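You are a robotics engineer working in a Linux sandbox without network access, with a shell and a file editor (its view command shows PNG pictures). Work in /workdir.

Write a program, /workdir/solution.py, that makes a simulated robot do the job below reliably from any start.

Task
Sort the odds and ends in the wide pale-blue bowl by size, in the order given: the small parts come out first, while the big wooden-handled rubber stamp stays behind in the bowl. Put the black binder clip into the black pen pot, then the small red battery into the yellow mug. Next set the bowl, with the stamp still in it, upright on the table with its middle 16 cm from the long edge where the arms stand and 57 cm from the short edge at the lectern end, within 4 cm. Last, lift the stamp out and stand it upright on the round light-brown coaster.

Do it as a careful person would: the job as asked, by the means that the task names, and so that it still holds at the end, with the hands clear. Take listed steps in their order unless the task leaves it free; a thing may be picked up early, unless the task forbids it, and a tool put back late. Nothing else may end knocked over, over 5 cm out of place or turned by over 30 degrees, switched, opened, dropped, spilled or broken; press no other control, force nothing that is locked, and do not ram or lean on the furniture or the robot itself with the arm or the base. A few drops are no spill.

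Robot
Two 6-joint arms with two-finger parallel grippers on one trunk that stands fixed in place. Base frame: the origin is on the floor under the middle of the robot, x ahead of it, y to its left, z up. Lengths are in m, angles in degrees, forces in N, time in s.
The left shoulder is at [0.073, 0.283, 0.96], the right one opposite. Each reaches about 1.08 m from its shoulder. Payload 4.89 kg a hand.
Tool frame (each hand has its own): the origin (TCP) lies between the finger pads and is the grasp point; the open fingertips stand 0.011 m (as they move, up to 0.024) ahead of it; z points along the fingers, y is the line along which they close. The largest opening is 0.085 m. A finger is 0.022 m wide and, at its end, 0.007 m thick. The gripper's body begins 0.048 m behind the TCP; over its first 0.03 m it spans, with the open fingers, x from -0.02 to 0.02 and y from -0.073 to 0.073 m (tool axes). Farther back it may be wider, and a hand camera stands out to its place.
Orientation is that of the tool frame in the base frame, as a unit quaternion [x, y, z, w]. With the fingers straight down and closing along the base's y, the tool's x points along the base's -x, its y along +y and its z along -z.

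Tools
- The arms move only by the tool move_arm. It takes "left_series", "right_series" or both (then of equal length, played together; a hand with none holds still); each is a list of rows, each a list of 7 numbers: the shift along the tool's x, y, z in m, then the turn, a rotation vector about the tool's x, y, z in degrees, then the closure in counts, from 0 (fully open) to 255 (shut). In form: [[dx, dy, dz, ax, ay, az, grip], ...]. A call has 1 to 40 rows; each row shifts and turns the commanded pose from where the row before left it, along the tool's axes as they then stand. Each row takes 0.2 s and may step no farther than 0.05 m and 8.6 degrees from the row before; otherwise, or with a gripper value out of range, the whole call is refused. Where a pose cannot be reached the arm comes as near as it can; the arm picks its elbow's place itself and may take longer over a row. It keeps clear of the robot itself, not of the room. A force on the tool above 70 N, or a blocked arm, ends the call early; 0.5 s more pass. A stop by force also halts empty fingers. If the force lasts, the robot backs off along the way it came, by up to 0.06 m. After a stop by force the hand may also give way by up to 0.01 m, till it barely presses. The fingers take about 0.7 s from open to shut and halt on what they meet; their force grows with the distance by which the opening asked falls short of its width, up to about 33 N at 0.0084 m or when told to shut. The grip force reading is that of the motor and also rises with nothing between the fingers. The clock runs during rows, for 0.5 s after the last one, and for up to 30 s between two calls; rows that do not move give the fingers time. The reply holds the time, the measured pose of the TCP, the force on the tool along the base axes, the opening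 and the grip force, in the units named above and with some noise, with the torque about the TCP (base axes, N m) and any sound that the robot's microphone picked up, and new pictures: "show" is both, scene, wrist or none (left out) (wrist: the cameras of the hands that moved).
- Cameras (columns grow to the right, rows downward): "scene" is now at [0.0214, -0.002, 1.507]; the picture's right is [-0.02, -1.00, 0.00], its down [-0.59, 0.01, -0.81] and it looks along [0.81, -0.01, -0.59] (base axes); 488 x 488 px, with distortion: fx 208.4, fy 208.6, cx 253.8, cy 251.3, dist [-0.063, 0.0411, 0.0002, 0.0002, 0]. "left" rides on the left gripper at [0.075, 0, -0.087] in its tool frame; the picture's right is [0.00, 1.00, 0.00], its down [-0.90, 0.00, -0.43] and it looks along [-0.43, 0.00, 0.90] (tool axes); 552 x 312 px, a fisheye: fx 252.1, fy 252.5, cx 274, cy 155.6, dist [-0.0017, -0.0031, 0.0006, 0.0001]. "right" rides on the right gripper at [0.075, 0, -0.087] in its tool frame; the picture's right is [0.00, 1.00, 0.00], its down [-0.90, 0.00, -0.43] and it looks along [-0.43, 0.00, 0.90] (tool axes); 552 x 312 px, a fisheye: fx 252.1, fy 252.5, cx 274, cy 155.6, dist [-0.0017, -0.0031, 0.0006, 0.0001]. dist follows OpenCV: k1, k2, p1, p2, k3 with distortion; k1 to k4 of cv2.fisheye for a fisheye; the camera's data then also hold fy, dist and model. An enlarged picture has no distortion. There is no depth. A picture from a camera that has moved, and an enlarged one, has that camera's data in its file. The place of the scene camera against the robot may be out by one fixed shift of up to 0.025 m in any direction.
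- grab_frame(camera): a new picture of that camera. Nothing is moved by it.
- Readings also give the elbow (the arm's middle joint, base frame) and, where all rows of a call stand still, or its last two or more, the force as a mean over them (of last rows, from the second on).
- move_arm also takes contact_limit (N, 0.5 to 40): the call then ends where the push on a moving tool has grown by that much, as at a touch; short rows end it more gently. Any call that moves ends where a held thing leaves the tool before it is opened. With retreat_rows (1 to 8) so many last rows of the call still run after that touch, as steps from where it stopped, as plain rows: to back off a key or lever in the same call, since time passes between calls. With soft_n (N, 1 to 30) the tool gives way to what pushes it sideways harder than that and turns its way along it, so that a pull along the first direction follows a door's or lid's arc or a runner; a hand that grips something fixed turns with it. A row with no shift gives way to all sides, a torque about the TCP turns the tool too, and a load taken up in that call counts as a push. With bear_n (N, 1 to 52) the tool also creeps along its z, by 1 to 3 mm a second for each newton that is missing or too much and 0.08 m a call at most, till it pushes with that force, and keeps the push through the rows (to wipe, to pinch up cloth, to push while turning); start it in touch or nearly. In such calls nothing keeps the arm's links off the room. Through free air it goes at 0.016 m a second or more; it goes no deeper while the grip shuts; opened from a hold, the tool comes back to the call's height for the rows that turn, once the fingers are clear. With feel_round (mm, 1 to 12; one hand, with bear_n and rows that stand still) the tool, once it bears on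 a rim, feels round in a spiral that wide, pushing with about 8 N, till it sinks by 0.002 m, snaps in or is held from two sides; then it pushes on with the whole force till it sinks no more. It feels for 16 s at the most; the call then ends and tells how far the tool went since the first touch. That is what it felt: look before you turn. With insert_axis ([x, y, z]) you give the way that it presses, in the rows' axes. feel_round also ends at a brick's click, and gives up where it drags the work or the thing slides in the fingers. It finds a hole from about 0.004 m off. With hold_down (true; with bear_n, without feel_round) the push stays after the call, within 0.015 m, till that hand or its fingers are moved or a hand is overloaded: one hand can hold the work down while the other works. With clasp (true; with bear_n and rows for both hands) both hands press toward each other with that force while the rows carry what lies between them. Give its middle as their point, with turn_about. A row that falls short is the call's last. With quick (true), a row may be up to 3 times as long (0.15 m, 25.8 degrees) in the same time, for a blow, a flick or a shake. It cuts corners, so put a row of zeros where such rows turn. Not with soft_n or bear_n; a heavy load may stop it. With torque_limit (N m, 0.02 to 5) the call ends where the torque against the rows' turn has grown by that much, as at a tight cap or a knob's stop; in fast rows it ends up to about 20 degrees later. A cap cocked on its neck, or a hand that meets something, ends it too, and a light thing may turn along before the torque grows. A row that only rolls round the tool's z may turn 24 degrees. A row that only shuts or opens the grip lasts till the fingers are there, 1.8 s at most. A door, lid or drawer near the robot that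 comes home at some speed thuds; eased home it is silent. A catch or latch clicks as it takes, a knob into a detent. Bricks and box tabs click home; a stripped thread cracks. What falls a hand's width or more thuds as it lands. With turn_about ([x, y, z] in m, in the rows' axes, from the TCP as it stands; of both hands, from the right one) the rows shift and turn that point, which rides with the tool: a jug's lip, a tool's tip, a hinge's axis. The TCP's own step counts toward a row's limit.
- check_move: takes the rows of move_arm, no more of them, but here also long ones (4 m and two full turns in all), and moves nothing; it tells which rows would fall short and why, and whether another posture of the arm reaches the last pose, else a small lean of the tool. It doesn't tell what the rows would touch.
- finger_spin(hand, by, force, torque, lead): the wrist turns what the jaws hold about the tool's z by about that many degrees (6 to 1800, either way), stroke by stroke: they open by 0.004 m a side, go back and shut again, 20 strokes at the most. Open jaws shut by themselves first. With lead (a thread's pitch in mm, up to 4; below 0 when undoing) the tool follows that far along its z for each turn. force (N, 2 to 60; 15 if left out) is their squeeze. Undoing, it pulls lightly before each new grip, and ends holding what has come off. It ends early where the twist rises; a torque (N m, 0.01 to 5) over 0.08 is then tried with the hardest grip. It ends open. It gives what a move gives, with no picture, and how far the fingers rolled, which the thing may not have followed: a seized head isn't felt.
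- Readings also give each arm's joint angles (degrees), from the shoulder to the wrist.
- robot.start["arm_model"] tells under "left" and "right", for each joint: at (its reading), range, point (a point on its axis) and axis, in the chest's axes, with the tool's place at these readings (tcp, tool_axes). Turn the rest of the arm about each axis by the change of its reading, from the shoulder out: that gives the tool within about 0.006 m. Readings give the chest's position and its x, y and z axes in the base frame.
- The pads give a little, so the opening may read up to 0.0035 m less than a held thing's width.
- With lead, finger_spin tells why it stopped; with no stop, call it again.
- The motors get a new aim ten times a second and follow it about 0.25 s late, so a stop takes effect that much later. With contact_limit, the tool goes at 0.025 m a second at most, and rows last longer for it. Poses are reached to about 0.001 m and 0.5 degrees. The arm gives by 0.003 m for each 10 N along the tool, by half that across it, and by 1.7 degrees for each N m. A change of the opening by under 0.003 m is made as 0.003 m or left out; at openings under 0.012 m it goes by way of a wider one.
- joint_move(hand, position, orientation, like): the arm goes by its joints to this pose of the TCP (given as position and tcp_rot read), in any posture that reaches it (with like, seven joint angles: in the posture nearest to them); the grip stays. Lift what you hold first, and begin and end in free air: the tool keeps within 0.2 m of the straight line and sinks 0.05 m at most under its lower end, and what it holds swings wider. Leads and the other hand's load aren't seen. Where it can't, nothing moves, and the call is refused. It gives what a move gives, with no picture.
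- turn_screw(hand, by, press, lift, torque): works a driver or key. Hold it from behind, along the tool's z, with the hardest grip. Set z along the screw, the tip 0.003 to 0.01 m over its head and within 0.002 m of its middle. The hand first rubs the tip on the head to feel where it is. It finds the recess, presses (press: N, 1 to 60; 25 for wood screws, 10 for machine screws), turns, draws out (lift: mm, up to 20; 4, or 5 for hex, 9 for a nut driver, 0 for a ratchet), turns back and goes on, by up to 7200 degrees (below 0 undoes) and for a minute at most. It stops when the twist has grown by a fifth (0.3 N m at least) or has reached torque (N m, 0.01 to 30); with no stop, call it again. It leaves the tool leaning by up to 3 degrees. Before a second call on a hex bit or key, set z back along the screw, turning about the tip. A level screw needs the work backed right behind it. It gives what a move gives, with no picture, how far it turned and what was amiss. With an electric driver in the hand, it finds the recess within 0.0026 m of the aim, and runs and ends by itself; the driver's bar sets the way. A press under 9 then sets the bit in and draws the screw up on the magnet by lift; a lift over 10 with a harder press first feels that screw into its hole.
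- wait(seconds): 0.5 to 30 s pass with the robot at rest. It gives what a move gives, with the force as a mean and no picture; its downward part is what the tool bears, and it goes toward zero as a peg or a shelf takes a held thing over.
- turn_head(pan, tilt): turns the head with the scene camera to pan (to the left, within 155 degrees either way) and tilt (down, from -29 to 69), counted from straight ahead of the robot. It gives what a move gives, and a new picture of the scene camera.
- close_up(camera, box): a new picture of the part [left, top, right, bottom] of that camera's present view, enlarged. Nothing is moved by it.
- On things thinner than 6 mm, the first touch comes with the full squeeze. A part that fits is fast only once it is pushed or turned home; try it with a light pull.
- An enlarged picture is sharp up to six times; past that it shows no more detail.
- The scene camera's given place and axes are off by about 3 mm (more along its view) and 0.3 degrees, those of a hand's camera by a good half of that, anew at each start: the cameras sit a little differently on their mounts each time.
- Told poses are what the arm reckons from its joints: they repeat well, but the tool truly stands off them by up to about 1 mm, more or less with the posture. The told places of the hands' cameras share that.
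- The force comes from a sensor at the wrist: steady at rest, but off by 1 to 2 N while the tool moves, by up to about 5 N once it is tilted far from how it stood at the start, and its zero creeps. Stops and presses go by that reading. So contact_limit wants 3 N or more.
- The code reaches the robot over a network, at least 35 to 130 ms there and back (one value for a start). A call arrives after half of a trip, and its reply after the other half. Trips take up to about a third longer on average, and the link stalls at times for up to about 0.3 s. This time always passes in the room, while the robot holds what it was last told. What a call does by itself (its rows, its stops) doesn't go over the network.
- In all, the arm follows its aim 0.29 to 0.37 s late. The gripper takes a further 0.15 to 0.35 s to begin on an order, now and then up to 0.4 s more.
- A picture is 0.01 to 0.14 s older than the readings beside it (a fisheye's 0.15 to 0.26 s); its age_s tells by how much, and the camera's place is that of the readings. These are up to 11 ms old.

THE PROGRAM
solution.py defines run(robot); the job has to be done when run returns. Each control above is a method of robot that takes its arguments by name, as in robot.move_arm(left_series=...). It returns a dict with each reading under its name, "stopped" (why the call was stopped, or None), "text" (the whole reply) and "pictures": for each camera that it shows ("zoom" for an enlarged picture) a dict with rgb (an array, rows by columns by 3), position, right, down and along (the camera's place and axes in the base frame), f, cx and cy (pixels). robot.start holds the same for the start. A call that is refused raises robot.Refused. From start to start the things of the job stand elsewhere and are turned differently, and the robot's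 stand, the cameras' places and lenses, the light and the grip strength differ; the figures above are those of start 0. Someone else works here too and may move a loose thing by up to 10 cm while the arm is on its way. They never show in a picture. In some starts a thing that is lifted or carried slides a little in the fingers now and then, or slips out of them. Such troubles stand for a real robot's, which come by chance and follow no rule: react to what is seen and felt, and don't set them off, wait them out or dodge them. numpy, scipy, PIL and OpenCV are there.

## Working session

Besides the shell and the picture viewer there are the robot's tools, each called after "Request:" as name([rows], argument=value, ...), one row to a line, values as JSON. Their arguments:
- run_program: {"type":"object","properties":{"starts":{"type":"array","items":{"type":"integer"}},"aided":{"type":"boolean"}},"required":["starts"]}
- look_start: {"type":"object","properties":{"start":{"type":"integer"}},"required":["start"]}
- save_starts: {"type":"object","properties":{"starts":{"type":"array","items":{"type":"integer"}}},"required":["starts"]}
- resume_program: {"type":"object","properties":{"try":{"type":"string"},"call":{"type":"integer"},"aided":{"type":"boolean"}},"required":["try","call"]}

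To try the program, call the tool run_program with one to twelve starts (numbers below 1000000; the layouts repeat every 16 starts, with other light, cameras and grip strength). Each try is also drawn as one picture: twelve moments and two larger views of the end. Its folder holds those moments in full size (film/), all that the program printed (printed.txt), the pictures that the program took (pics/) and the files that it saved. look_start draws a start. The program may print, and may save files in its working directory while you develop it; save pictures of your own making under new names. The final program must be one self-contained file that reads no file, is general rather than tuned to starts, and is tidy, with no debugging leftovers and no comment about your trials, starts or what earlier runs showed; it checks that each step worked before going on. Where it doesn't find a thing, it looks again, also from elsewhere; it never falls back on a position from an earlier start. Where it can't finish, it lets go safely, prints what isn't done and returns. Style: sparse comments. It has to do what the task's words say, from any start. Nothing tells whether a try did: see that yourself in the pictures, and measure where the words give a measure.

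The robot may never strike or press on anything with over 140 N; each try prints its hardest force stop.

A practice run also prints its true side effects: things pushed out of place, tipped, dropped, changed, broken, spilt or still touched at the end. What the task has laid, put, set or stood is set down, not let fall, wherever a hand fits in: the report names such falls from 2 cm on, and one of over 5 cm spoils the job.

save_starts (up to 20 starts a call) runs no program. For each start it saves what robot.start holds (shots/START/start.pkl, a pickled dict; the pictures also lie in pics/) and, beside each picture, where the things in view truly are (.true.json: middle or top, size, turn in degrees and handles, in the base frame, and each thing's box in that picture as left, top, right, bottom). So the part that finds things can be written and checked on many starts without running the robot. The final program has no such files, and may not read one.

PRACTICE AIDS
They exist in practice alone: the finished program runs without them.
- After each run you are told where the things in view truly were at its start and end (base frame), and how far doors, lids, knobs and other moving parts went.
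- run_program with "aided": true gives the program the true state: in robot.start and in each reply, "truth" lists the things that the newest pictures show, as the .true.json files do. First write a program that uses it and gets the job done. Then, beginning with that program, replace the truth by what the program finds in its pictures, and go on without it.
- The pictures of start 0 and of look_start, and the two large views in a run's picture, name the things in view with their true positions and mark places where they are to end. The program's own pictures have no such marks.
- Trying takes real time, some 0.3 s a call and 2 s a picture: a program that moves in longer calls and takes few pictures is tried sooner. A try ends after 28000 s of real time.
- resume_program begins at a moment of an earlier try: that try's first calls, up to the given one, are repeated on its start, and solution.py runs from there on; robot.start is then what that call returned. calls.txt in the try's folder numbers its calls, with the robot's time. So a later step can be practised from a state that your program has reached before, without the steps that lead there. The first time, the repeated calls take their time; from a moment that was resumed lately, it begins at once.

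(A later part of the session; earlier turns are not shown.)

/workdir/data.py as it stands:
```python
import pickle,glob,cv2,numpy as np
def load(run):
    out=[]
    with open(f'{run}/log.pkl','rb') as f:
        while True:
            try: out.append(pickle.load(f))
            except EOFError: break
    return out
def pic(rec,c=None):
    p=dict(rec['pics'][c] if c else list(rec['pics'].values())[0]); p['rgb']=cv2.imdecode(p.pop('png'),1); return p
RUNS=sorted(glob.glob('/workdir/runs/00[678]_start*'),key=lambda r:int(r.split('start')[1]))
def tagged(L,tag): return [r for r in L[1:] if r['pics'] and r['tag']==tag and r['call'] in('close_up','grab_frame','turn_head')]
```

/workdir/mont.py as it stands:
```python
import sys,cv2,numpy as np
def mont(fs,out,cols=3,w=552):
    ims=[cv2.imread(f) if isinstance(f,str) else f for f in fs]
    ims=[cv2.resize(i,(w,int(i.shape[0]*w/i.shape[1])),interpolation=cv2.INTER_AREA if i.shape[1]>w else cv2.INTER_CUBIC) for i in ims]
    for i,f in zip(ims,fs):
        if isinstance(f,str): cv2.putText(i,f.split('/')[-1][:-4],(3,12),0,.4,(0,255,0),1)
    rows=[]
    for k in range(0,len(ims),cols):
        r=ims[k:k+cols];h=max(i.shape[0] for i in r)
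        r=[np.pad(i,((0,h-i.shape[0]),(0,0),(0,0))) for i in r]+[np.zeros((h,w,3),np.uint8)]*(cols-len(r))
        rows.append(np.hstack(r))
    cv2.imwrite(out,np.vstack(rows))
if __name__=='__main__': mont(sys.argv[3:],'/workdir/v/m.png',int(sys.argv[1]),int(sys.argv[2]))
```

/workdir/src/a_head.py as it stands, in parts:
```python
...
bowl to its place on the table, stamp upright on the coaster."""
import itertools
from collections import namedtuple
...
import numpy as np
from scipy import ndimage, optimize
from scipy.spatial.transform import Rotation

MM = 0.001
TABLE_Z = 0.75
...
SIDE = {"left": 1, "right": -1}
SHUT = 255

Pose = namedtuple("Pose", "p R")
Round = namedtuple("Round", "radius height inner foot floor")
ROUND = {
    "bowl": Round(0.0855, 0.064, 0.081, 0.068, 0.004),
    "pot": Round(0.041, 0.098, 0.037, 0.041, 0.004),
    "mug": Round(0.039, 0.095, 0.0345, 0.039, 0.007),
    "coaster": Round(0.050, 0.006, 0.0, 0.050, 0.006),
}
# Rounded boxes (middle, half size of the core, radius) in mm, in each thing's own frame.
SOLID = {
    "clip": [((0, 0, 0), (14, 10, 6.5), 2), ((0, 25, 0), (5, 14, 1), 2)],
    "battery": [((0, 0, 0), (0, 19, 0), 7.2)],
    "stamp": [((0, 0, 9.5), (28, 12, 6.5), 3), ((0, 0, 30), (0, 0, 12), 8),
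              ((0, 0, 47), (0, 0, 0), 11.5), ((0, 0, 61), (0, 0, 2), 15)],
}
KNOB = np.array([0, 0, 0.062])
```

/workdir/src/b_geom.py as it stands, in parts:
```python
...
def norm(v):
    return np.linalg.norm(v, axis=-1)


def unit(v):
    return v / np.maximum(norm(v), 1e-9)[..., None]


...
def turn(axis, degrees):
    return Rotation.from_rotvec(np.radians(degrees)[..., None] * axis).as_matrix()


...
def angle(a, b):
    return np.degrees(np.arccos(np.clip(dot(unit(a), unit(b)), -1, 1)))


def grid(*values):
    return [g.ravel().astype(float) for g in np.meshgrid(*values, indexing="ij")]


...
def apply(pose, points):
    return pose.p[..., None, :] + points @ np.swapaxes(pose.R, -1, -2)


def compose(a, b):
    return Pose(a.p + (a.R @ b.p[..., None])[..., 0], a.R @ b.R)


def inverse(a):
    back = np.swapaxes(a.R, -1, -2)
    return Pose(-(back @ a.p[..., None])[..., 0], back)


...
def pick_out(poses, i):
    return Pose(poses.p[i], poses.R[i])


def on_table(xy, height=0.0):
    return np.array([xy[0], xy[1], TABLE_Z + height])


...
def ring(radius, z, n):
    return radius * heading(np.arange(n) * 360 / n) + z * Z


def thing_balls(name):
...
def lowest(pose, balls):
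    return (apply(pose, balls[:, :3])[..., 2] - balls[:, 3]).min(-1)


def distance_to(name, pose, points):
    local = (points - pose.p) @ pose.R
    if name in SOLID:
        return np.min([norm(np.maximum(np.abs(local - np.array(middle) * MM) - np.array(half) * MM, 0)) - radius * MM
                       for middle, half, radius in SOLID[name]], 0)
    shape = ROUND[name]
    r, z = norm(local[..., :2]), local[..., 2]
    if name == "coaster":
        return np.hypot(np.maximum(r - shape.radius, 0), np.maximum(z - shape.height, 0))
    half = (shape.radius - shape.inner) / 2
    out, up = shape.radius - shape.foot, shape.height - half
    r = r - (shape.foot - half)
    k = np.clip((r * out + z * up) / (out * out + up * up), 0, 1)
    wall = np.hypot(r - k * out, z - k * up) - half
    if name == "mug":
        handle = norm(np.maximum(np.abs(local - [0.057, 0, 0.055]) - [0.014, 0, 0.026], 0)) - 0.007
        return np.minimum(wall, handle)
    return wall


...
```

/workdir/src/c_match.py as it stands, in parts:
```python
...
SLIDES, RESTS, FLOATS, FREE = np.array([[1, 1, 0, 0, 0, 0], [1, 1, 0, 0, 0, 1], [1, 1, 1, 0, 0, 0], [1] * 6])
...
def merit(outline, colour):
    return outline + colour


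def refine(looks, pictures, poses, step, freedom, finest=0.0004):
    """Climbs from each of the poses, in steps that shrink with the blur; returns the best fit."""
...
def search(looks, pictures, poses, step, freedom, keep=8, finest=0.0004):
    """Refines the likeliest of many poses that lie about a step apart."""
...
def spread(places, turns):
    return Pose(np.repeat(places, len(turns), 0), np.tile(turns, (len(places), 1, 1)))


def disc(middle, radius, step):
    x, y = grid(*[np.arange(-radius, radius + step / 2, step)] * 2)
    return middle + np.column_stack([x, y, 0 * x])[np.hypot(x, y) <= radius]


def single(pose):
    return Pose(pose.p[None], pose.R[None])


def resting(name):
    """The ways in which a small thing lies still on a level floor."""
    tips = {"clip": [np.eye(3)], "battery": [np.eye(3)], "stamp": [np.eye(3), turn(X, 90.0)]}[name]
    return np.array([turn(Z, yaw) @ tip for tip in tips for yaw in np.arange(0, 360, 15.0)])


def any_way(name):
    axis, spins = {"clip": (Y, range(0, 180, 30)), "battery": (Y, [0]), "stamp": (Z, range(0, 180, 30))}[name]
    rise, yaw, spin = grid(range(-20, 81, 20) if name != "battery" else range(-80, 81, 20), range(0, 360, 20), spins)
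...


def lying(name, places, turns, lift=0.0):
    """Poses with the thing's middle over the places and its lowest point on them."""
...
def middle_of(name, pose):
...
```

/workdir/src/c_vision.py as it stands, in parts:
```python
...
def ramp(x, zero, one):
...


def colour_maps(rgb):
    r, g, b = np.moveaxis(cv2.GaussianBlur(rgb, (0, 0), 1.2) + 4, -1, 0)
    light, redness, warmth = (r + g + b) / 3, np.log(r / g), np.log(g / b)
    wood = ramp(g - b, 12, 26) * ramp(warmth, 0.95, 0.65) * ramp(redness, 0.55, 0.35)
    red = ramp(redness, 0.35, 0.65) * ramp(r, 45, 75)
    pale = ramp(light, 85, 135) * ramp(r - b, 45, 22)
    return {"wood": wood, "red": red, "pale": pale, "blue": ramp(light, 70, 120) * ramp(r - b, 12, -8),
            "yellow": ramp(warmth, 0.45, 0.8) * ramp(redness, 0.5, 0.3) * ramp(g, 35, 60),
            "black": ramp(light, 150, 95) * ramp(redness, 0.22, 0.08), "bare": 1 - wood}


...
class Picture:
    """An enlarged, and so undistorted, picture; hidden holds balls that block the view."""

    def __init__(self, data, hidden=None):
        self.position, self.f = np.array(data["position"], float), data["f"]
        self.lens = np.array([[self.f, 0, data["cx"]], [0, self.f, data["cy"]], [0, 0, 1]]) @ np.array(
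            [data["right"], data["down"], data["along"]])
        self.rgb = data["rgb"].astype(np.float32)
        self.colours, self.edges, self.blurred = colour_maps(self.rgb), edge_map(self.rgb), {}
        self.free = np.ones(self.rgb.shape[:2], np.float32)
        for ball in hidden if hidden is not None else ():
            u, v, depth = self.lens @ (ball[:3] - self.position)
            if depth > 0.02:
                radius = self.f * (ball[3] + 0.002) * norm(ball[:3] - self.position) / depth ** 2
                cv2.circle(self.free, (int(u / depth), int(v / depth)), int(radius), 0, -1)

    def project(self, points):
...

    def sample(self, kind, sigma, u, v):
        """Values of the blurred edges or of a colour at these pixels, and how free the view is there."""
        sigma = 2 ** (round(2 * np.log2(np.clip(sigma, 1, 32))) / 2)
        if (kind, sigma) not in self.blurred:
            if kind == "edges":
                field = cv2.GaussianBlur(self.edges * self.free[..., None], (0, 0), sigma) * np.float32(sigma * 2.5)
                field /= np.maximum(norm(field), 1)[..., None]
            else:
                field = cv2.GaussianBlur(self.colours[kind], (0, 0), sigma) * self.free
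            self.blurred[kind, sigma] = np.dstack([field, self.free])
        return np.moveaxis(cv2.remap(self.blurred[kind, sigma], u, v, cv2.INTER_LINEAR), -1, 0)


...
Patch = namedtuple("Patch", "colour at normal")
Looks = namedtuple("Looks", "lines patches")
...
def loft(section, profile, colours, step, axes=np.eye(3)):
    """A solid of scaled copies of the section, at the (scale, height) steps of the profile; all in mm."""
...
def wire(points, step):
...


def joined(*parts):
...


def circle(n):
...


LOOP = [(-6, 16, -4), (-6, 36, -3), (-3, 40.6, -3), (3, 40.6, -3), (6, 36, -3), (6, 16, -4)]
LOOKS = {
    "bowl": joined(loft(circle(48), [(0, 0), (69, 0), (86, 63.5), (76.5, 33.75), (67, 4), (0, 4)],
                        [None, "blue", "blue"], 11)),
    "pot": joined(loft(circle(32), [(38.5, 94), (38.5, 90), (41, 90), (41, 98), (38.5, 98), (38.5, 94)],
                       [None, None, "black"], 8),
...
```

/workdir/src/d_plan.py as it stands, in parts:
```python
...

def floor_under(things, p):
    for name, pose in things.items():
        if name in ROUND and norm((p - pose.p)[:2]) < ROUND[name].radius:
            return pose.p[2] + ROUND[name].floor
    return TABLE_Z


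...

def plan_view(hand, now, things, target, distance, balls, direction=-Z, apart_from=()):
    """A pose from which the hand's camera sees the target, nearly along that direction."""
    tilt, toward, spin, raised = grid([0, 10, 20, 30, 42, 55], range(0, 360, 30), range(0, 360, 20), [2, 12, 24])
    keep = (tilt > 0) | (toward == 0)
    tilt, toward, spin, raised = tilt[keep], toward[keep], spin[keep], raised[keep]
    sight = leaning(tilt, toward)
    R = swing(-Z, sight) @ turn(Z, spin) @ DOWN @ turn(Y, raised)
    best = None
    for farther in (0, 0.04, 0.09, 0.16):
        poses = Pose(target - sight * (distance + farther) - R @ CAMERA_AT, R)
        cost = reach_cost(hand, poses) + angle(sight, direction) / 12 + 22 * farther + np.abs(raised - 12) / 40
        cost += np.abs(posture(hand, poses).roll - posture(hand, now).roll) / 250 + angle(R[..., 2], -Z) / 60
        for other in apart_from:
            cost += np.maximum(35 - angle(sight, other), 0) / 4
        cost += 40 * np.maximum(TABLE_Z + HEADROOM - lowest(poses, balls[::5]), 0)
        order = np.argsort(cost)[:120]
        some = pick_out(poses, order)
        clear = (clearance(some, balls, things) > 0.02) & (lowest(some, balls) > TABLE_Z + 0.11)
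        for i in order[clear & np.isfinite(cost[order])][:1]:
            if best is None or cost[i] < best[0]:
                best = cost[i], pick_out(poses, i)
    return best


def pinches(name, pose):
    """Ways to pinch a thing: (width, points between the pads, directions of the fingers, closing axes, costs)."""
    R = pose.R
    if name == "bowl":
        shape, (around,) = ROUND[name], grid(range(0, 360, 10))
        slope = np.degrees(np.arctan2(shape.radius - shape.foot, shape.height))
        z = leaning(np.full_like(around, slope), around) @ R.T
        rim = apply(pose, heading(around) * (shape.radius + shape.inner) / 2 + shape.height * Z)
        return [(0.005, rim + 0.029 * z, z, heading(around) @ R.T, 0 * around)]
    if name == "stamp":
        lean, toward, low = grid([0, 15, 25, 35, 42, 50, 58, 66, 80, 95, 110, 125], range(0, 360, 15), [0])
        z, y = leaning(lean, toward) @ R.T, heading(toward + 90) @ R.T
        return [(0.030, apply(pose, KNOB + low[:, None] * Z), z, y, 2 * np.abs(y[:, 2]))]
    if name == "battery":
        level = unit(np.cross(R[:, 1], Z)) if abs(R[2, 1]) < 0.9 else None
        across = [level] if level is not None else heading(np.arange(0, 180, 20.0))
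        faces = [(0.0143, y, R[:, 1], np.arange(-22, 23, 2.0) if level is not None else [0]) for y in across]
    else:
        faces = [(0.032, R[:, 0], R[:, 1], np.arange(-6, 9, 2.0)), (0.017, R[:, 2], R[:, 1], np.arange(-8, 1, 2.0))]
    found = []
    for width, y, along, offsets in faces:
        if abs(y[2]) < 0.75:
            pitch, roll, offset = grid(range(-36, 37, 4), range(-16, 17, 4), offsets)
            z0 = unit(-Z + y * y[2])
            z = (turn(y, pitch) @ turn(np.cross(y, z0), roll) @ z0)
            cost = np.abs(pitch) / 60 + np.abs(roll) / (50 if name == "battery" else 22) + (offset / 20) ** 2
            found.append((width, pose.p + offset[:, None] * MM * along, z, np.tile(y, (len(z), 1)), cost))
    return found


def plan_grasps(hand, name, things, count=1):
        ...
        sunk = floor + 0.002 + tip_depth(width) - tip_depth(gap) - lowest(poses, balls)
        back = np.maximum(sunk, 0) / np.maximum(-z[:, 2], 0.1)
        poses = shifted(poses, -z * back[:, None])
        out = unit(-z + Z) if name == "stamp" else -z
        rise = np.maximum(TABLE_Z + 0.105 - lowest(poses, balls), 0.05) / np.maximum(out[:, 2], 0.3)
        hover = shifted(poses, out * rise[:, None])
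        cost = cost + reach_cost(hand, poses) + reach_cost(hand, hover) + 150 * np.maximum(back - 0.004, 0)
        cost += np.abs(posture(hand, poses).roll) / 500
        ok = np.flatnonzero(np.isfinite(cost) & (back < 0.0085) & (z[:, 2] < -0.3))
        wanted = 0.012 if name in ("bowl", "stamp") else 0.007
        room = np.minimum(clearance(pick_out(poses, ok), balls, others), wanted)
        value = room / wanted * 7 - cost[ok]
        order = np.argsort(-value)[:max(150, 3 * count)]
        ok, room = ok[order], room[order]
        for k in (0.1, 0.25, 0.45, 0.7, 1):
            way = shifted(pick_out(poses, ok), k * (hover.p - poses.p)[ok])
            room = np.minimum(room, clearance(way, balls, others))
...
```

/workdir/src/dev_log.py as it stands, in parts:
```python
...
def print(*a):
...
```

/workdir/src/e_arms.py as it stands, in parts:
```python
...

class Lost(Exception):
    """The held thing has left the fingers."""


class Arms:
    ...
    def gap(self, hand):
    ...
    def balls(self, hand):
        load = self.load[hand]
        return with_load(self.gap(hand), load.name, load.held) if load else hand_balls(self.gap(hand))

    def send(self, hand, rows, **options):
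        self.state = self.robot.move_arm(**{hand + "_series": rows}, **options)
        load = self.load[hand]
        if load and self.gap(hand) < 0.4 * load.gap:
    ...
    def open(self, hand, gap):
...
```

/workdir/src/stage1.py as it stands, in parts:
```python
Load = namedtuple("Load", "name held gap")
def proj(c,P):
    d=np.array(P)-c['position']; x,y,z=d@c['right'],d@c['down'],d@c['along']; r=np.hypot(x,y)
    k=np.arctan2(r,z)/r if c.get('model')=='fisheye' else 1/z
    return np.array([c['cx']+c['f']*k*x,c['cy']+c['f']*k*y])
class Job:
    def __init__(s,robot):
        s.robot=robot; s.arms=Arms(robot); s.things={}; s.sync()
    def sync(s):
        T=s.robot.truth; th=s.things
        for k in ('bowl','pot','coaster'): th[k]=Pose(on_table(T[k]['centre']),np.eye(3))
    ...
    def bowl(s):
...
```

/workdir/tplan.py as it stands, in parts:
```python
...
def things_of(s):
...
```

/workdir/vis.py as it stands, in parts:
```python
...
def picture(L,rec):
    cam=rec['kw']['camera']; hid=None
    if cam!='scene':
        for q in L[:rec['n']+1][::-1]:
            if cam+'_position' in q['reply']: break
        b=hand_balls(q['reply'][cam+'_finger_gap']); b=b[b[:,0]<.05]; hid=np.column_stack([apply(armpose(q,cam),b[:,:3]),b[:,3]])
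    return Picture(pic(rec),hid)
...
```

View /workdir/v/m.png

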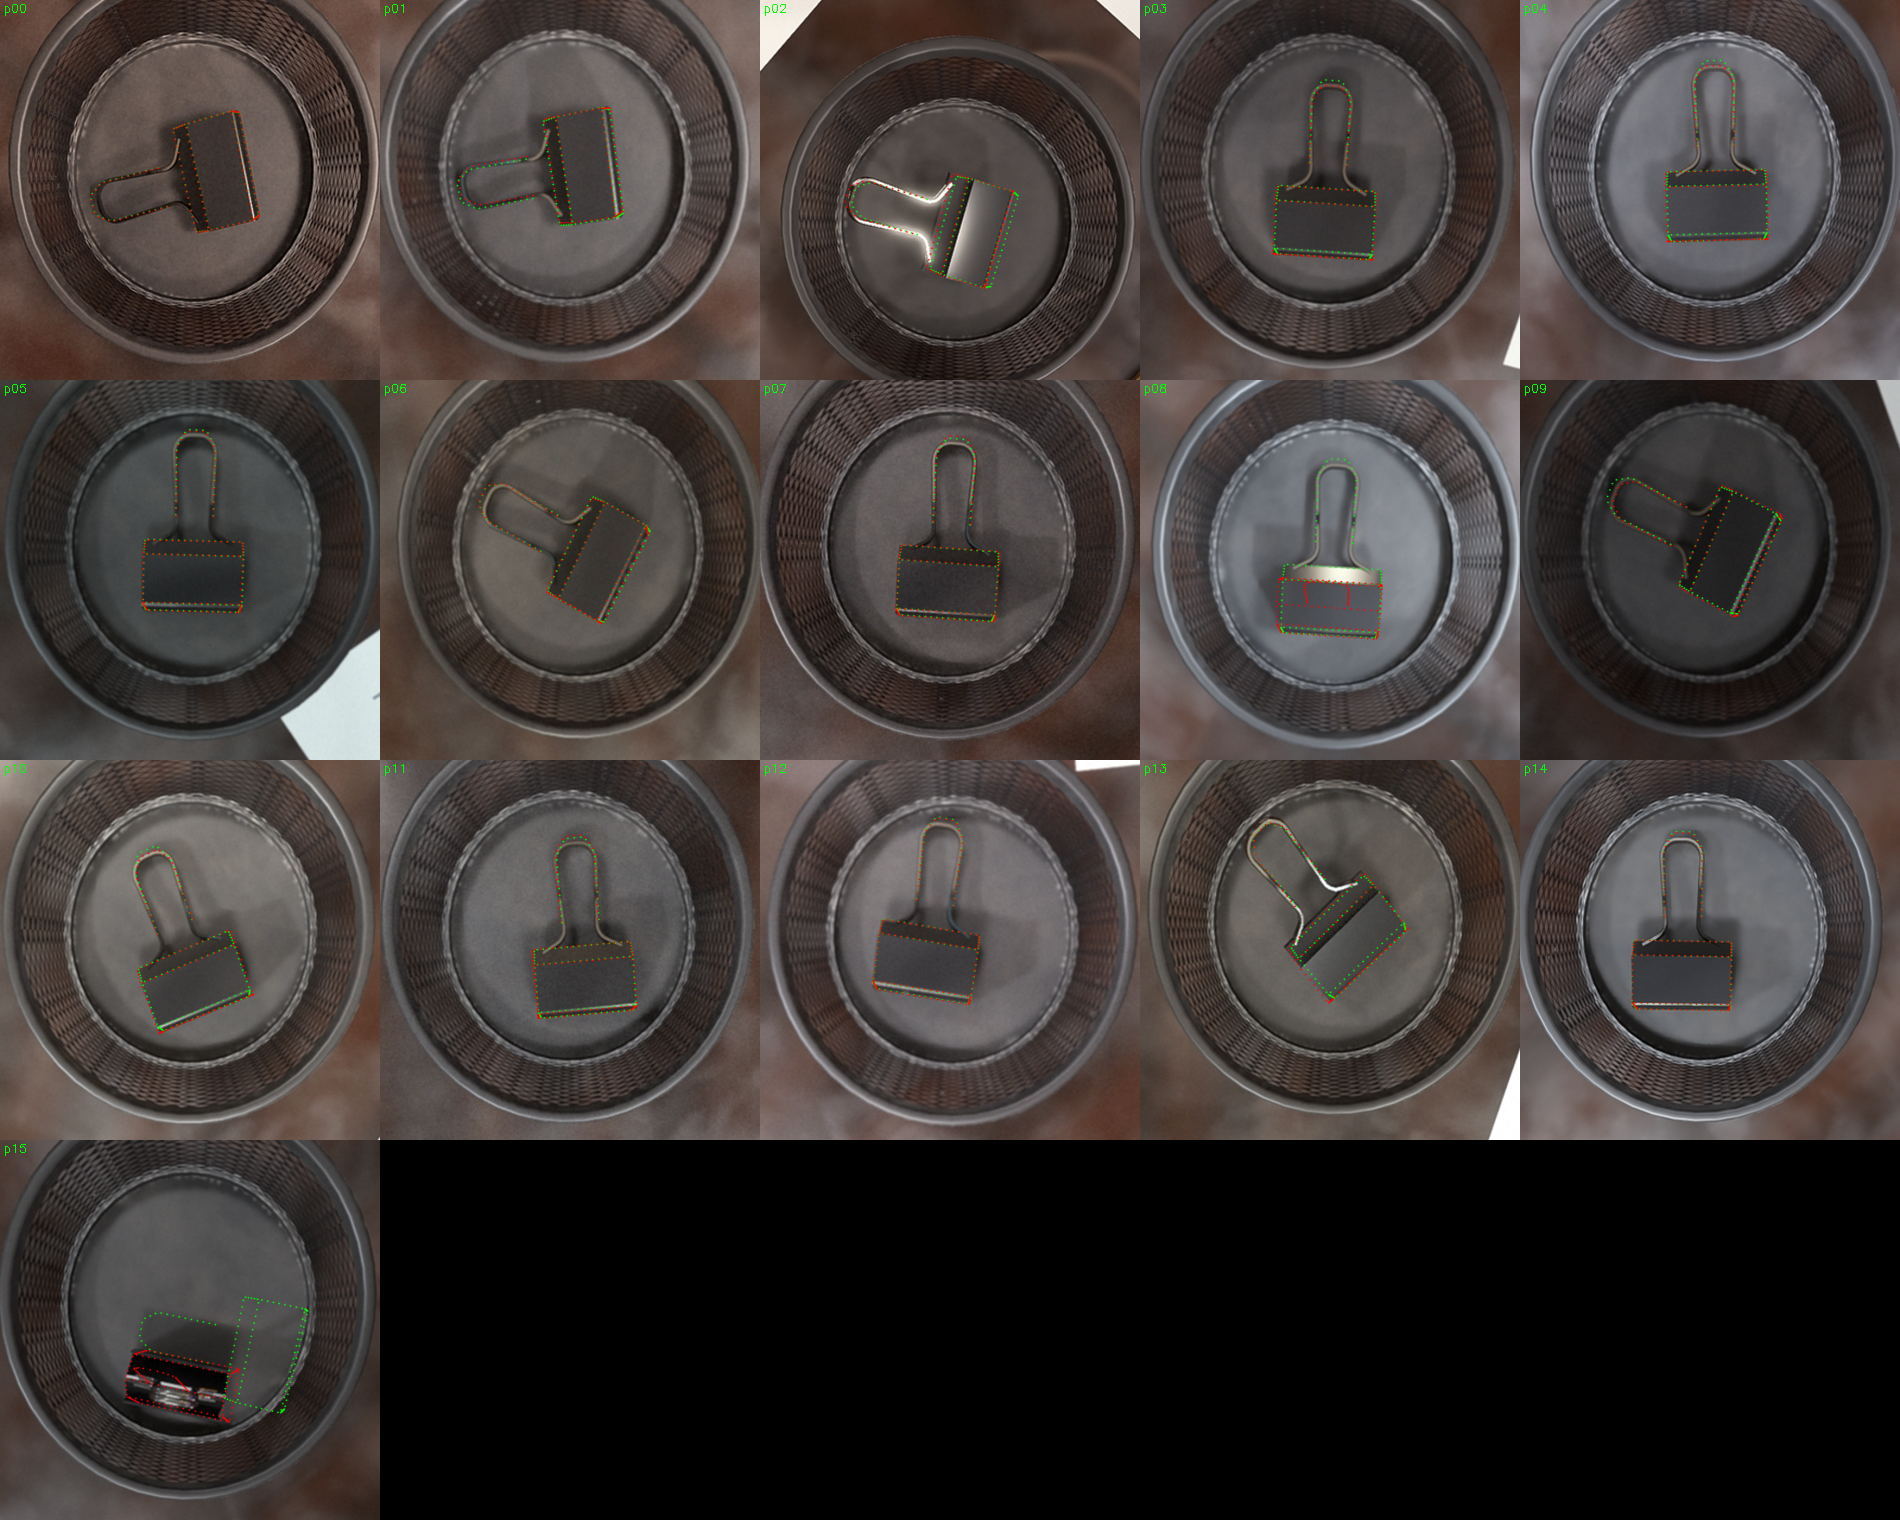

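```bash
cd /workdir && cat > t6.py <<'E'
from vis import *
np.set_printoptions(precision=3)
R=[]
for s in range(16):
    L=load(RUNS[s]); th=things_of(s); out=f'{s:2d}'
    def ch(v): v=v.reshape(-1,3).astype(float)+4; return np.array([np.median(np.log(v[:,0]/v[:,1])),np.median(np.log(v[:,1]/v[:,2])),np.median(v)])
    for hand,tag in(('left','A clip'),('right','A battery')):
        im=cv2.GaussianBlur(pic(L[0],hand)['rgb'].astype(np.float32),(0,0),2); f=ch(np.vstack([im[265:300,150:175],im[265:300,375:400]]))
        P=picture(L,tagged(L,tag)[0]); uv=P.project(th['bowl'].p+ring(.072,.035,60)).astype(int).clip(0,np.array(P.free.shape[::-1])-1); b=ch(P.rgb[uv[:,1],uv[:,0]])
        out+=f' {hand} finger {f} bowl {b}'; R.append(np.r_[f[:2],b[:2]])
    print(out)
R=np.array(R); print(R.mean(0),R.std(0),(R[:,2:]-R[:,:2]).std(0))
E
python t6.py | tail -9
```

```text
 8 left finger [ 0.022  0.011 44.   ] bowl [ -0.12   -0.025 220.   ] right finger [ 0.014 -0.052 48.904] bowl [ -0.108  -0.046 185.   ]
 9 left finger [ 0.079  0.025 28.726] bowl [ -0.106  -0.031 169.   ] right finger [-0.028 -0.041 44.207] bowl [ -0.158  -0.064 195.   ]
10 left finger [ 0.062  0.066 52.   ] bowl [ -0.097  -0.004 219.5  ] right finger [ 0.026  0.021 65.607] bowl [ -0.114  -0.024 217.   ]
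11 left finger [ 0.084  0.068 40.914] bowl [ -0.103  -0.021 189.   ] right finger [ 0.051  0.008 43.195] bowl [ -0.09   -0.017 190.5  ]
12 left finger [ 0.068  0.007 46.984] bowl [ -0.067  -0.01  216.5  ] right finger [ 0.025  0.006 51.99 ] bowl [ -0.095  -0.004 234.   ]
13 left finger [ 0.108  0.112 31.795] bowl [ -0.099  -0.004 187.   ] right finger [ 0.075  0.078 48.982] bowl [ -0.087   0.    200.   ]
14 left finger [ 0.022  0.006 44.624] bowl [ -0.119  -0.027 216.   ] right finger [-0.011 -0.021 47.21 ] bowl [ -0.122  -0.016 217.5  ]
15 left finger [ 0.079  0.064 36.042] bowl [ -0.112  -0.024 184.5  ] right finger [ 0.041  0.016 51.825] bowl [ -0.095  -0.005 228.5  ]
[ 0.066  0.037 -0.094 -0.017] [0.051 0.05  0.031 0.02 ] [0.03  0.037]
```

```bash
cd /workdir && python - <<'E'
def sub(f,*pairs):
    s=open(f).read()
    for a,b in pairs:
        assert s.count(a)==1,(f,a,s.count(a))
        s=s.replace(a,b)
    open(f,'w').write(s)
open('ed.py','w').write('''def sub(f,*pairs):
    s=open(f).read()
    for a,b in pairs:
        assert s.count(a)==1,(f,a,s.count(a))
        s=s.replace(a,b)
    open(f,'w').write(s)
''')
sub('src/a_head.py',
 ('''    "coaster": Round(0.050, 0.006, 0.0, 0.050, 0.006),
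''','''    "coaster": Round(0.050, 0.006, 0.0, 0.050, 0.006),
    "tall glass": Round(0.055, 0.160, 0.025, 0.055, 0.0),  # the glasses with a margin, as they are only to be avoided
    "glass": Round(0.055, 0.130, 0.025, 0.055, 0.0),
'''),
 ("SHUT = 255\n","SHUT = 255\nUPRIGHT = np.eye(3)\n"))
sub('src/b_geom.py',
 ('''    if name == "mug":
        handle = norm(np.maximum(np.abs(local - [0.057, 0, 0.055]) - [0.014, 0, 0.026], 0)) - 0.007
        return np.minimum(wall, handle)
''','''    if name == "mug":  # its handle may be on any side
        handle = np.hypot(np.maximum(np.abs(r - 0.02) - 0.014, 0), np.maximum(np.abs(z - 0.055) - 0.026, 0)) - 0.007
        return np.minimum(wall, handle)
'''))
sub('src/c_vision.py',
 ('''    wood = ramp(g - b, 12, 26) * ramp(warmth, 0.95, 0.65) * ramp(redness, 0.55, 0.35)
    red = ramp(redness, 0.35, 0.65) * ramp(r, 45, 75)
    pale = ramp(light, 85, 135) * ramp(r - b, 45, 22)
    return {"wood": wood, "red": red, "pale": pale, "blue": ramp(light, 70, 120) * ramp(r - b, 12, -8),
            "yellow": ramp(warmth, 0.45, 0.8) * ramp(redness, 0.5, 0.3) * ramp(g, 35, 60),
            "black": ramp(light, 150, 95) * ramp(redness, 0.22, 0.08), "bare": 1 - wood}
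''','''    tan = ramp(g - b, 12, 26)
    return {"floor": tan, "top": 1 - tan,
            "wood": tan * ramp(warmth, 0.95, 0.65) * ramp(redness, 0.55, 0.35),
            "red": ramp(redness, 0.35, 0.65) * ramp(r, 45, 75),
            "yellow": ramp(warmth, 0.45, 0.8) * ramp(redness, 0.5, 0.3) * ramp(g, 35, 60),
            "blue": ramp(light, 60, 110) * ramp(r - b, 26, 2),
            "pale": ramp(light, 85, 135) * ramp(r - b, 50, 26),
            "black": ramp(light, 175, 110) * ramp(redness, 0.3, 0.13)}
'''),
 ('''    """An enlarged, and so undistorted, picture; hidden holds balls that block the view."""

    def __init__(self, data, hidden=None):
''','''    """An enlarged, and so undistorted, picture; the hidden balls block its view."""

    def __init__(self, data, hidden=()):
'''),
 ("for ball in hidden if hidden is not None else ():","for ball in hidden:"),
 ('''    def sample(self''','''    def shows(self, points):
        pixels = self.project(points)
        return ((pixels > 0) & (pixels < self.free.shape[::-1])).all(-1)

    def masked(self, points, keep=False):
        """A copy in which what lies within the outline of these points is left out, or is all that is kept."""
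        inside = np.zeros_like(self.free)
        cv2.fillConvexPoly(inside, cv2.convexHull(np.clip(self.project(points), -9999, 9999).astype(np.int32)), 1)
        other = copy.copy(self)
        other.free, other.blurred = self.free * (inside if keep else 1 - inside), {}
        return other

    def sample(self'''),
 ('''    "pot": joined(loft(circle(32), [(38.5, 94), (38.5, 90), (41, 90), (41, 98), (38.5, 98), (38.5, 94)],''',
  '''    "pot": joined(loft(circle(32), [(38.4, 94), (38.4, 90), (40.7, 90), (40.7, 98), (38.4, 98), (38.4, 94)],'''),
 ('''LOOKS = {
''','''EDGES = np.array([(0, -0.7, 0), (0, 0, 0), (0.5, 0, 0)])  # of the table, from its near corner at the lectern end


def table_corner():
    edges = wire(EDGES / MM, 8).lines
    inward, up = np.cross(edges.along, Z), np.tile(Z, (len(edges.at), 1))
    return Looks(edges, [Patch("top", edges.at + 0.012 * inward, up), Patch("floor", edges.at - 0.025 * inward, up)])


LOOKS = {
    "table": table_corner(),
'''))
sub('src/a_head.py',("import itertools","import copy\nimport itertools"),("from scipy import ndimage, optimize\n",""))
sub('src/d_plan.py',
 ('''def floor_under(things, p):
    for name, pose in things.items():
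        if name in ROUND and norm((p - pose.p)[:2]) < ROUND[name].radius:
            return pose.p[2] + ROUND[name].floor
    return TABLE_Z
''','''def apart(a, b):
    return norm((a - b)[..., :2])


def floor_under(things, p):
    floor = np.full(p.shape[:-1], TABLE_Z)
    for name in things.keys() & ROUND.keys():
        floor = np.where(apart(p, things[name].p) < ROUND[name].radius, TABLE_Z + ROUND[name].floor, floor)
    return floor
'''),
 ('''balls, direction=-Z, apart_from=()):
    """A pose from which the hand's camera sees the target, nearly along that direction."""''',
  '''balls, unlike=(), reverse=False):
    """A pose from which the hand's camera looks down on the target, from another side than along the unlike sights."""'''),
 ("angle(sight, direction) / 12","tilt / 12"),
 ("for other in apart_from:\n            cost += np.maximum(35 - angle(sight, other), 0) / 4\n",
  "for other in unlike:\n            cost += np.maximum(30 - angle(sight, other), 0) / 3\n        if reverse:\n            cost += 3 * (1 + R[..., 0] @ now.R[:, 0])\n"),
 ("if best is None or cost[i] < best[0]:\n                best = cost[i], pick_out(poses, i)\n    return best\n",
  "if cost[i] < least:\n                best, least = pick_out(poses, i), cost[i]\n    return best\n"),
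 ("    best = None\n    for farther in","    best, least = None, np.inf\n    for farther in"),
 ("(back < 0.0085)","(back < (0.017 if name == \"stamp\" else 0.0085))"),
 ("lean, toward, low = grid([0, 15, 25, 35, 42, 50, 58, 66, 80, 95, 110, 125], range(0, 360, 15), [0])","lean, toward = grid([0, 15, 25, 35, 42, 50, 58, 66], range(0, 360, 15))"),
 ("apply(pose, KNOB + low[:, None] * Z)","apply(pose, np.tile(KNOB, (len(z), 1)))"))
sub('src/e_arms.py',
 ('''class Lost(Exception):
    """The held thing has left the fingers."""
''','''Load = namedtuple("Load", "name held gap")


class Setback(Exception):
    """A step went amiss and can be tried again."""


class Lost(Setback):
    """The held thing has left the fingers, at the pose that is given."""
'''),
 ('''        load = self.load[hand]
        if load and self.gap(hand) < 0.4 * load.gap:
            self.load[hand] = None
            raise Lost(load.name)
        return self.state["stopped"]
''','''        load, stopped = self.load[hand], self.state["stopped"]
        if load and (self.gap(hand) < 0.3 * load.gap or "left the tool" in (stopped or "")):
            self.load[hand] = None
            raise Lost(compose(self.pose(hand), load.held))
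        return stopped
'''))
E
cat > src/e_eyes.py <<'E'
# ---------------------------------------------------------------- the eyes

def camera_pose(view):
    return Pose(np.array(view["position"], float), np.column_stack([view["right"], view["down"], view["along"]]))


class Eyes:
    def __init__(self, robot, arms):
        self.robot, self.arms = robot, arms
        self.views = dict(robot.start["pictures"])
        self.mount = {hand: compose(inverse(arms.pose(hand)), camera_pose(self.views[hand])) for hand in SIDE}
        self.error = {hand: None for hand in SIDE}

    def zoom(self, camera, where, target, radius):
        view = self.views[camera]
        size = np.array(view["rgb"].shape[1::-1])
        ray = (target - where.p) @ where.R
        spot = unit(ray[:2]) * np.radians(angle(ray, Z)) if camera in SIDE else ray[:2] / ray[2]
        middle = np.clip(view["f"] * spot + [view["cx"], view["cy"]], 20, size - 20)
        half = np.clip(view["f"] * radius / norm(ray), 46, 190)
        box = np.clip([middle - half, middle + half], 0, size)
        return self.robot.close_up(camera=camera, box=box.astype(int).ravel().tolist())["pictures"]["zoom"]

    def from_head(self, targets, radius):
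        self.views["scene"] = self.robot.turn_head(pan=0, tilt=42)["pictures"]["scene"]
        return [Picture(self.zoom("scene", camera_pose(self.views["scene"]), target, radius)) for target in targets]

    def from_hand(self, hand, target, radius):
        pose, balls = self.arms.pose(hand), self.arms.balls(hand)
        picture = Picture(self.zoom(hand, compose(pose, self.mount[hand]), target, radius),
                          np.column_stack([apply(pose, balls[:, :3]), balls[:, 3]]))
        picture.tool = pose.R
        if self.error[hand] is not None:
            picture.position += pose.R @ self.error[hand]
        return picture

    def calibrate(self, hand, pictures, bowl):
        """Finds how far the camera sits off its told place, from views of the bowl with the hand turned round."""
        fits = [refine(LOOKS["bowl"], [picture], single(bowl), 0.008, FLOATS) for picture in pictures]
        system = np.vstack([np.hstack([-picture.tool, UPRIGHT[:, :2]]) for picture in pictures] + [0.2 * np.eye(3, 5)])
        seen = np.concatenate([fit.pose.p - bowl.p for fit in fits] + [np.zeros(3)])
        solution = np.linalg.lstsq(system, seen, rcond=None)[0]
        if all(credible("bowl", fit) for fit in fits) and norm(solution[:3]) < 0.008 and norm(system @ solution - seen) < 0.004:
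            self.error[hand] = solution[:3]
            for picture in pictures:
                picture.position += picture.tool @ solution[:3]
E
cat >> src/c_match.py <<'E'


LEAST = {"table": (0.35, 0.65), "bowl": (0.28, 0.55), "pot": (0.38, 0.5), "mug": (0.25, 0.55), "coaster": (0.5, 0.75),
         "tall glass": (0.45, 0), "glass": (0.45, 0), "clip": (0.36, 0.5), "battery": (0.3, 0.42), "stamp": (0.22, 0.75)}


def credible(name, fit, share=1.0):
    return fit is not None and fit.outline >= share * LEAST[name][0] and fit.colour >= share * LEAST[name][1]


def fit_round(name, picture, middle, radius):
    places = disc(on_table(middle), radius, 0.008)
    places = places[picture.shows(places + ROUND[name].height / 2 * Z)]
    return search(LOOKS[name], [picture], spread(places, UPRIGHT[None]), 0.008, SLIDES, 12) if len(places) else None


def fit_table(pictures, middle):
    poses = spread(disc(middle, 0.3, 0.015), turn(Z, np.arange(-12, 12.1, 2.0)))
    return search(LOOKS["table"], pictures, poses, 0.015, RESTS, finest=0.001)


def fit_small(name, pictures, things, middle, radius):
    """The thing lying level on whatever is there, unless a leaning pose fits clearly better."""
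    def places(middle, radius, step):
        spots = disc(middle, radius, step)
        return np.column_stack([spots[:, :2], floor_under(things, spots)])

    looks = LOOKS[name]
    level = search(looks, pictures, lying(name, places(middle, radius, 0.005), resting(name)), 0.004, RESTS, 12)
    near = places(middle_of(name, level.pose), 0.024, 0.008)
    leaning_fit = search(looks, pictures, lying(name, np.vstack([near, near + 0.01 * Z]), any_way(name)), 0.006, FREE, 12)
    sunk = lowest(leaning_fit.pose, thing_balls(name)) < TABLE_Z - 0.004
    better = merit(*leaning_fit[1:]) > merit(*level[1:]) + 0.1 and leaning_fit.outline > level.outline
    return leaning_fit if better and not sunk else level
E
cat > t7.py <<'E'
from vis import *
import sys
def yaw(R): return np.degrees(np.arctan2(R[1,0],R[0,0]))
for s in range(int(sys.argv[1]),16,2):
    L=load(RUNS[s]); th=things_of(s); out=f'{s:2d}'; t=time.time()
    Ps=[picture(L,tagged(L,t)[0]) for t in('A clip','B clip')]
    for n in SOLID:
        f=fit_small(n,Ps,th,th['bowl'].p,.068); out+=f" |{n[:4]} {(f.pose.p-th[n].p)*1e3} {angle(f.pose.R[:,2],Z):.0f} {f.outline:.2f} {f.colour:.2f}"
    Ps=[picture(L,tagged(L,t)[0]) for t in('A bowl','B bowl')]
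    for n in ('clip','battery'):
        f=fit_small(n,Ps,th,th['bowl'].p,.068); out+=f" |no {n[:4]} {f.outline:.2f} {f.colour:.2f}"
    for tag in('check coaster','A coaster'):
      for r in tagged(L,tag):
        P=picture(L,r); g=fit_round('coaster',P,th['coaster'].p,.12); f=fit_small('stamp',[P],th,th['coaster'].p,.05)
        out+=f" |{tag[:3]} {g.outline:.2f} {g.colour:.2f} st {apart(f.pose.p,g.pose.p)*1e3:.0f} {angle(f.pose.R[:,2],Z):.0f} {f.outline:.2f} {f.colour:.2f}"
    print(out,'%.1f'%(time.time()-t),flush=True)
E
sed -i 's/hid=None/hid=()/' vis.py
export OMP_NUM_THREADS=1 OPENBLAS_NUM_THREADS=1; python t7.py 0 > /tmp/a.txt 2>&1 & python t7.py 1 > /tmp/b.txt 2>&1; wait; cat /tmp/a.txt /tmp/b.txt | sort -n
```

```text
 0 |clip [ 1.8 -1.4  0. ] 0 0.60 0.92 |batt [ 1.8 -0.1  0. ] 0 0.67 0.73 |stam [ 0.9 -1.4  0. ] 0 0.42 0.99 |no clip 0.13 0.70 |no batt 0.24 0.22 |che 0.86 0.94 st 1 0 0.46 0.99 |A c 0.83 0.99 st 52 90 0.20 0.99 5.7
 1 |clip [-0.6 -1.7  0. ] 0 0.55 0.99 |batt [-0.6 -0.4  0. ] 0 0.56 0.67 |stam [-1.   0.5  0. ] 0 0.33 0.99 |no clip 0.31 0.74 |no batt 0.25 0.23 |che 0.71 1.00 st 0 0 0.32 1.00 |A c 0.66 1.00 st 37 0 0.25 0.98 5.7
 2 |clip [ 2.4 -1.   0. ] 0 0.68 0.99 |batt [2.5 0.2 0. ] 0 0.59 0.75 |stam [ 1.9 -1.5  0. ] 0 0.46 0.99 |no clip 0.29 0.94 |no batt 0.19 0.22 |che 0.71 1.00 st 2 2 0.46 1.00 |A c 0.66 1.00 st 17 0 0.18 1.00 5.4
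 3 |clip [ 1.5 -1.3  0. ] 0 0.48 0.86 |batt [ 1.5 -0.4  0. ] 0 0.54 0.64 |stam [ 0.8 -1.4  0. ] 0 0.34 0.98 |no clip 0.13 0.82 |no batt 0.22 0.22 |che 0.60 1.00 st 0 0 0.35 1.00 |A c 0.68 1.00 st 18 0 0.18 1.00 5.7
 4 |clip [-1.7  2.2  0. ] 0 0.59 0.99 |batt [-1.6  3.1  0. ] 0 0.61 0.66 |stam [-2.   1.9  0. ] 0 0.35 0.93 |no clip 0.10 0.62 |no batt 0.61 0.62 |A c 0.83 1.00 st 35 0 0.16 1.00 4.6
 5 |clip [-0.6  0.4  0. ] 0 0.53 0.87 |batt [-0.8  0.8  0. ] 0 0.54 0.62 |stam [-0.6 -0.3  0. ] 0 0.33 0.98 |no clip 0.13 0.79 |no batt 0.18 0.22 |che 0.45 1.00 st 2 0 0.36 1.00 |A c 0.38 1.00 st 17 0 0.14 1.00 5.3
 6 |clip [-0.4 -2.6  0. ] 0 0.58 1.00 |batt [-0.5 -1.6  0. ] 0 0.58 0.69 |stam [-1.1 -3.1  0. ] 0 0.40 0.99 |no clip 0.30 0.82 |no batt 0.22 0.22 |che 0.84 0.96 st 1 0 0.39 1.00 |A c 0.87 1.00 st 34 0 0.18 1.00 5.5
 7 |clip [0.1 0.7 0. ] 0 0.49 0.88 |batt [0.1 1.2 0. ] 0 0.60 0.71 |stam [-0.5  0.9  1.7] 1 0.42 0.97 |no clip 0.14 0.93 |no batt 0.23 0.21 |che 0.49 1.00 st 2 0 0.40 1.00 |A c 0.46 1.00 st 18 0 0.18 1.00 5.2
 8 |clip [-0.6  0.4  0. ] 0 0.55 0.99 |batt [-0.8  1.6  0. ] 0 0.56 0.65 |stam [-1.3  0.4  0. ] 0 0.33 0.91 |no clip 0.32 0.75 |no batt 0.21 0.23 |che 0.88 0.97 st 0 0 0.40 1.00 |A c 0.88 1.00 st 36 0 0.21 0.98 5.3
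 9 |clip [-0.2  1.3  0. ] 0 0.47 1.00 |batt [-0.3  2.3  0. ] 0 0.56 0.65 |stam [-1.1  1.2  0. ] 0 0.31 0.94 |no clip 0.29 0.96 |no batt 0.21 0.21 |che 0.65 1.00 st 2 0 0.31 1.00 |A c 0.52 1.00 st 18 0 0.15 1.00 5.3
10 |clip [1.7 0.3 0. ] 0 0.56 0.99 |batt [ 1.7 -0.2  0. ] 0 0.55 0.68 |stam [ 1.  -0.9  0. ] 0 0.33 0.96 |no clip 0.29 0.64 |no batt 0.20 0.21 |che 0.80 1.00 st 2 0 0.37 1.00 |A c 0.75 1.00 st 17 0 0.15 1.00 5.2
11 |clip [-2.4 -0.3  0. ] 0 0.56 1.00 |batt [-2.7  0.8  0. ] 0 0.59 0.69 |stam [-3.3 -0.4  0. ] 0 0.32 0.98 |no clip 0.10 0.71 |no batt 0.21 0.23 |che 0.81 1.00 st 1 0 0.42 1.00 |A c 0.77 1.00 st 17 0 0.15 1.00 5.3
12 |clip [-1.3 -1.2  0. ] 0 0.52 0.99 |batt [-1.4  0.1  0. ] 0 0.52 0.66 |stam [-1.9 -1.2  0. ] 0 0.33 0.97 |no clip 0.30 0.65 |no batt 0.19 0.23 |che 0.90 1.00 st 1 0 0.32 1.00 |A c 0.86 1.00 st 17 0 0.16 1.00 5.2
13 |clip [2.  2.1 0. ] 0 0.61 1.00 |batt [2.  2.6 0. ] 0 0.61 0.71 |stam [1.7 1.3 0. ] 0 0.37 0.99 |no clip 0.28 0.92 |no batt 0.21 0.22 |che 0.50 1.00 st 2 0 0.38 1.00 |A c 0.46 1.00 st 20 0 0.15 1.00 5.3
14 |clip [-2.2 -0.2  0. ] 0 0.56 0.99 |batt [-1.7  3.9  4.2] 37 0.60 0.69 |stam [-4.4  3.6  3.2] 1 0.45 0.96 |no clip 0.10 0.69 |no batt 0.25 0.22 |che 0.72 1.00 st 1 0 0.34 0.98 |A c 0.65 0.74 st 51 90 0.06 0.84 5.0
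15 |clip [ 0.7 -1.2  0. ] 0 0.59 1.00 |batt [ 0.8 -0.4  0. ] 0 0.62 0.69 |stam [ 0.1 -1.6  0. ] 0 0.35 0.98 |no clip 0.32 0.91 |no batt 0.20 0.22 |che 0.57 1.00 st 2 0 0.38 1.00 |A c 0.52 1.00 st 18 0 0.18 1.00 4.6
```

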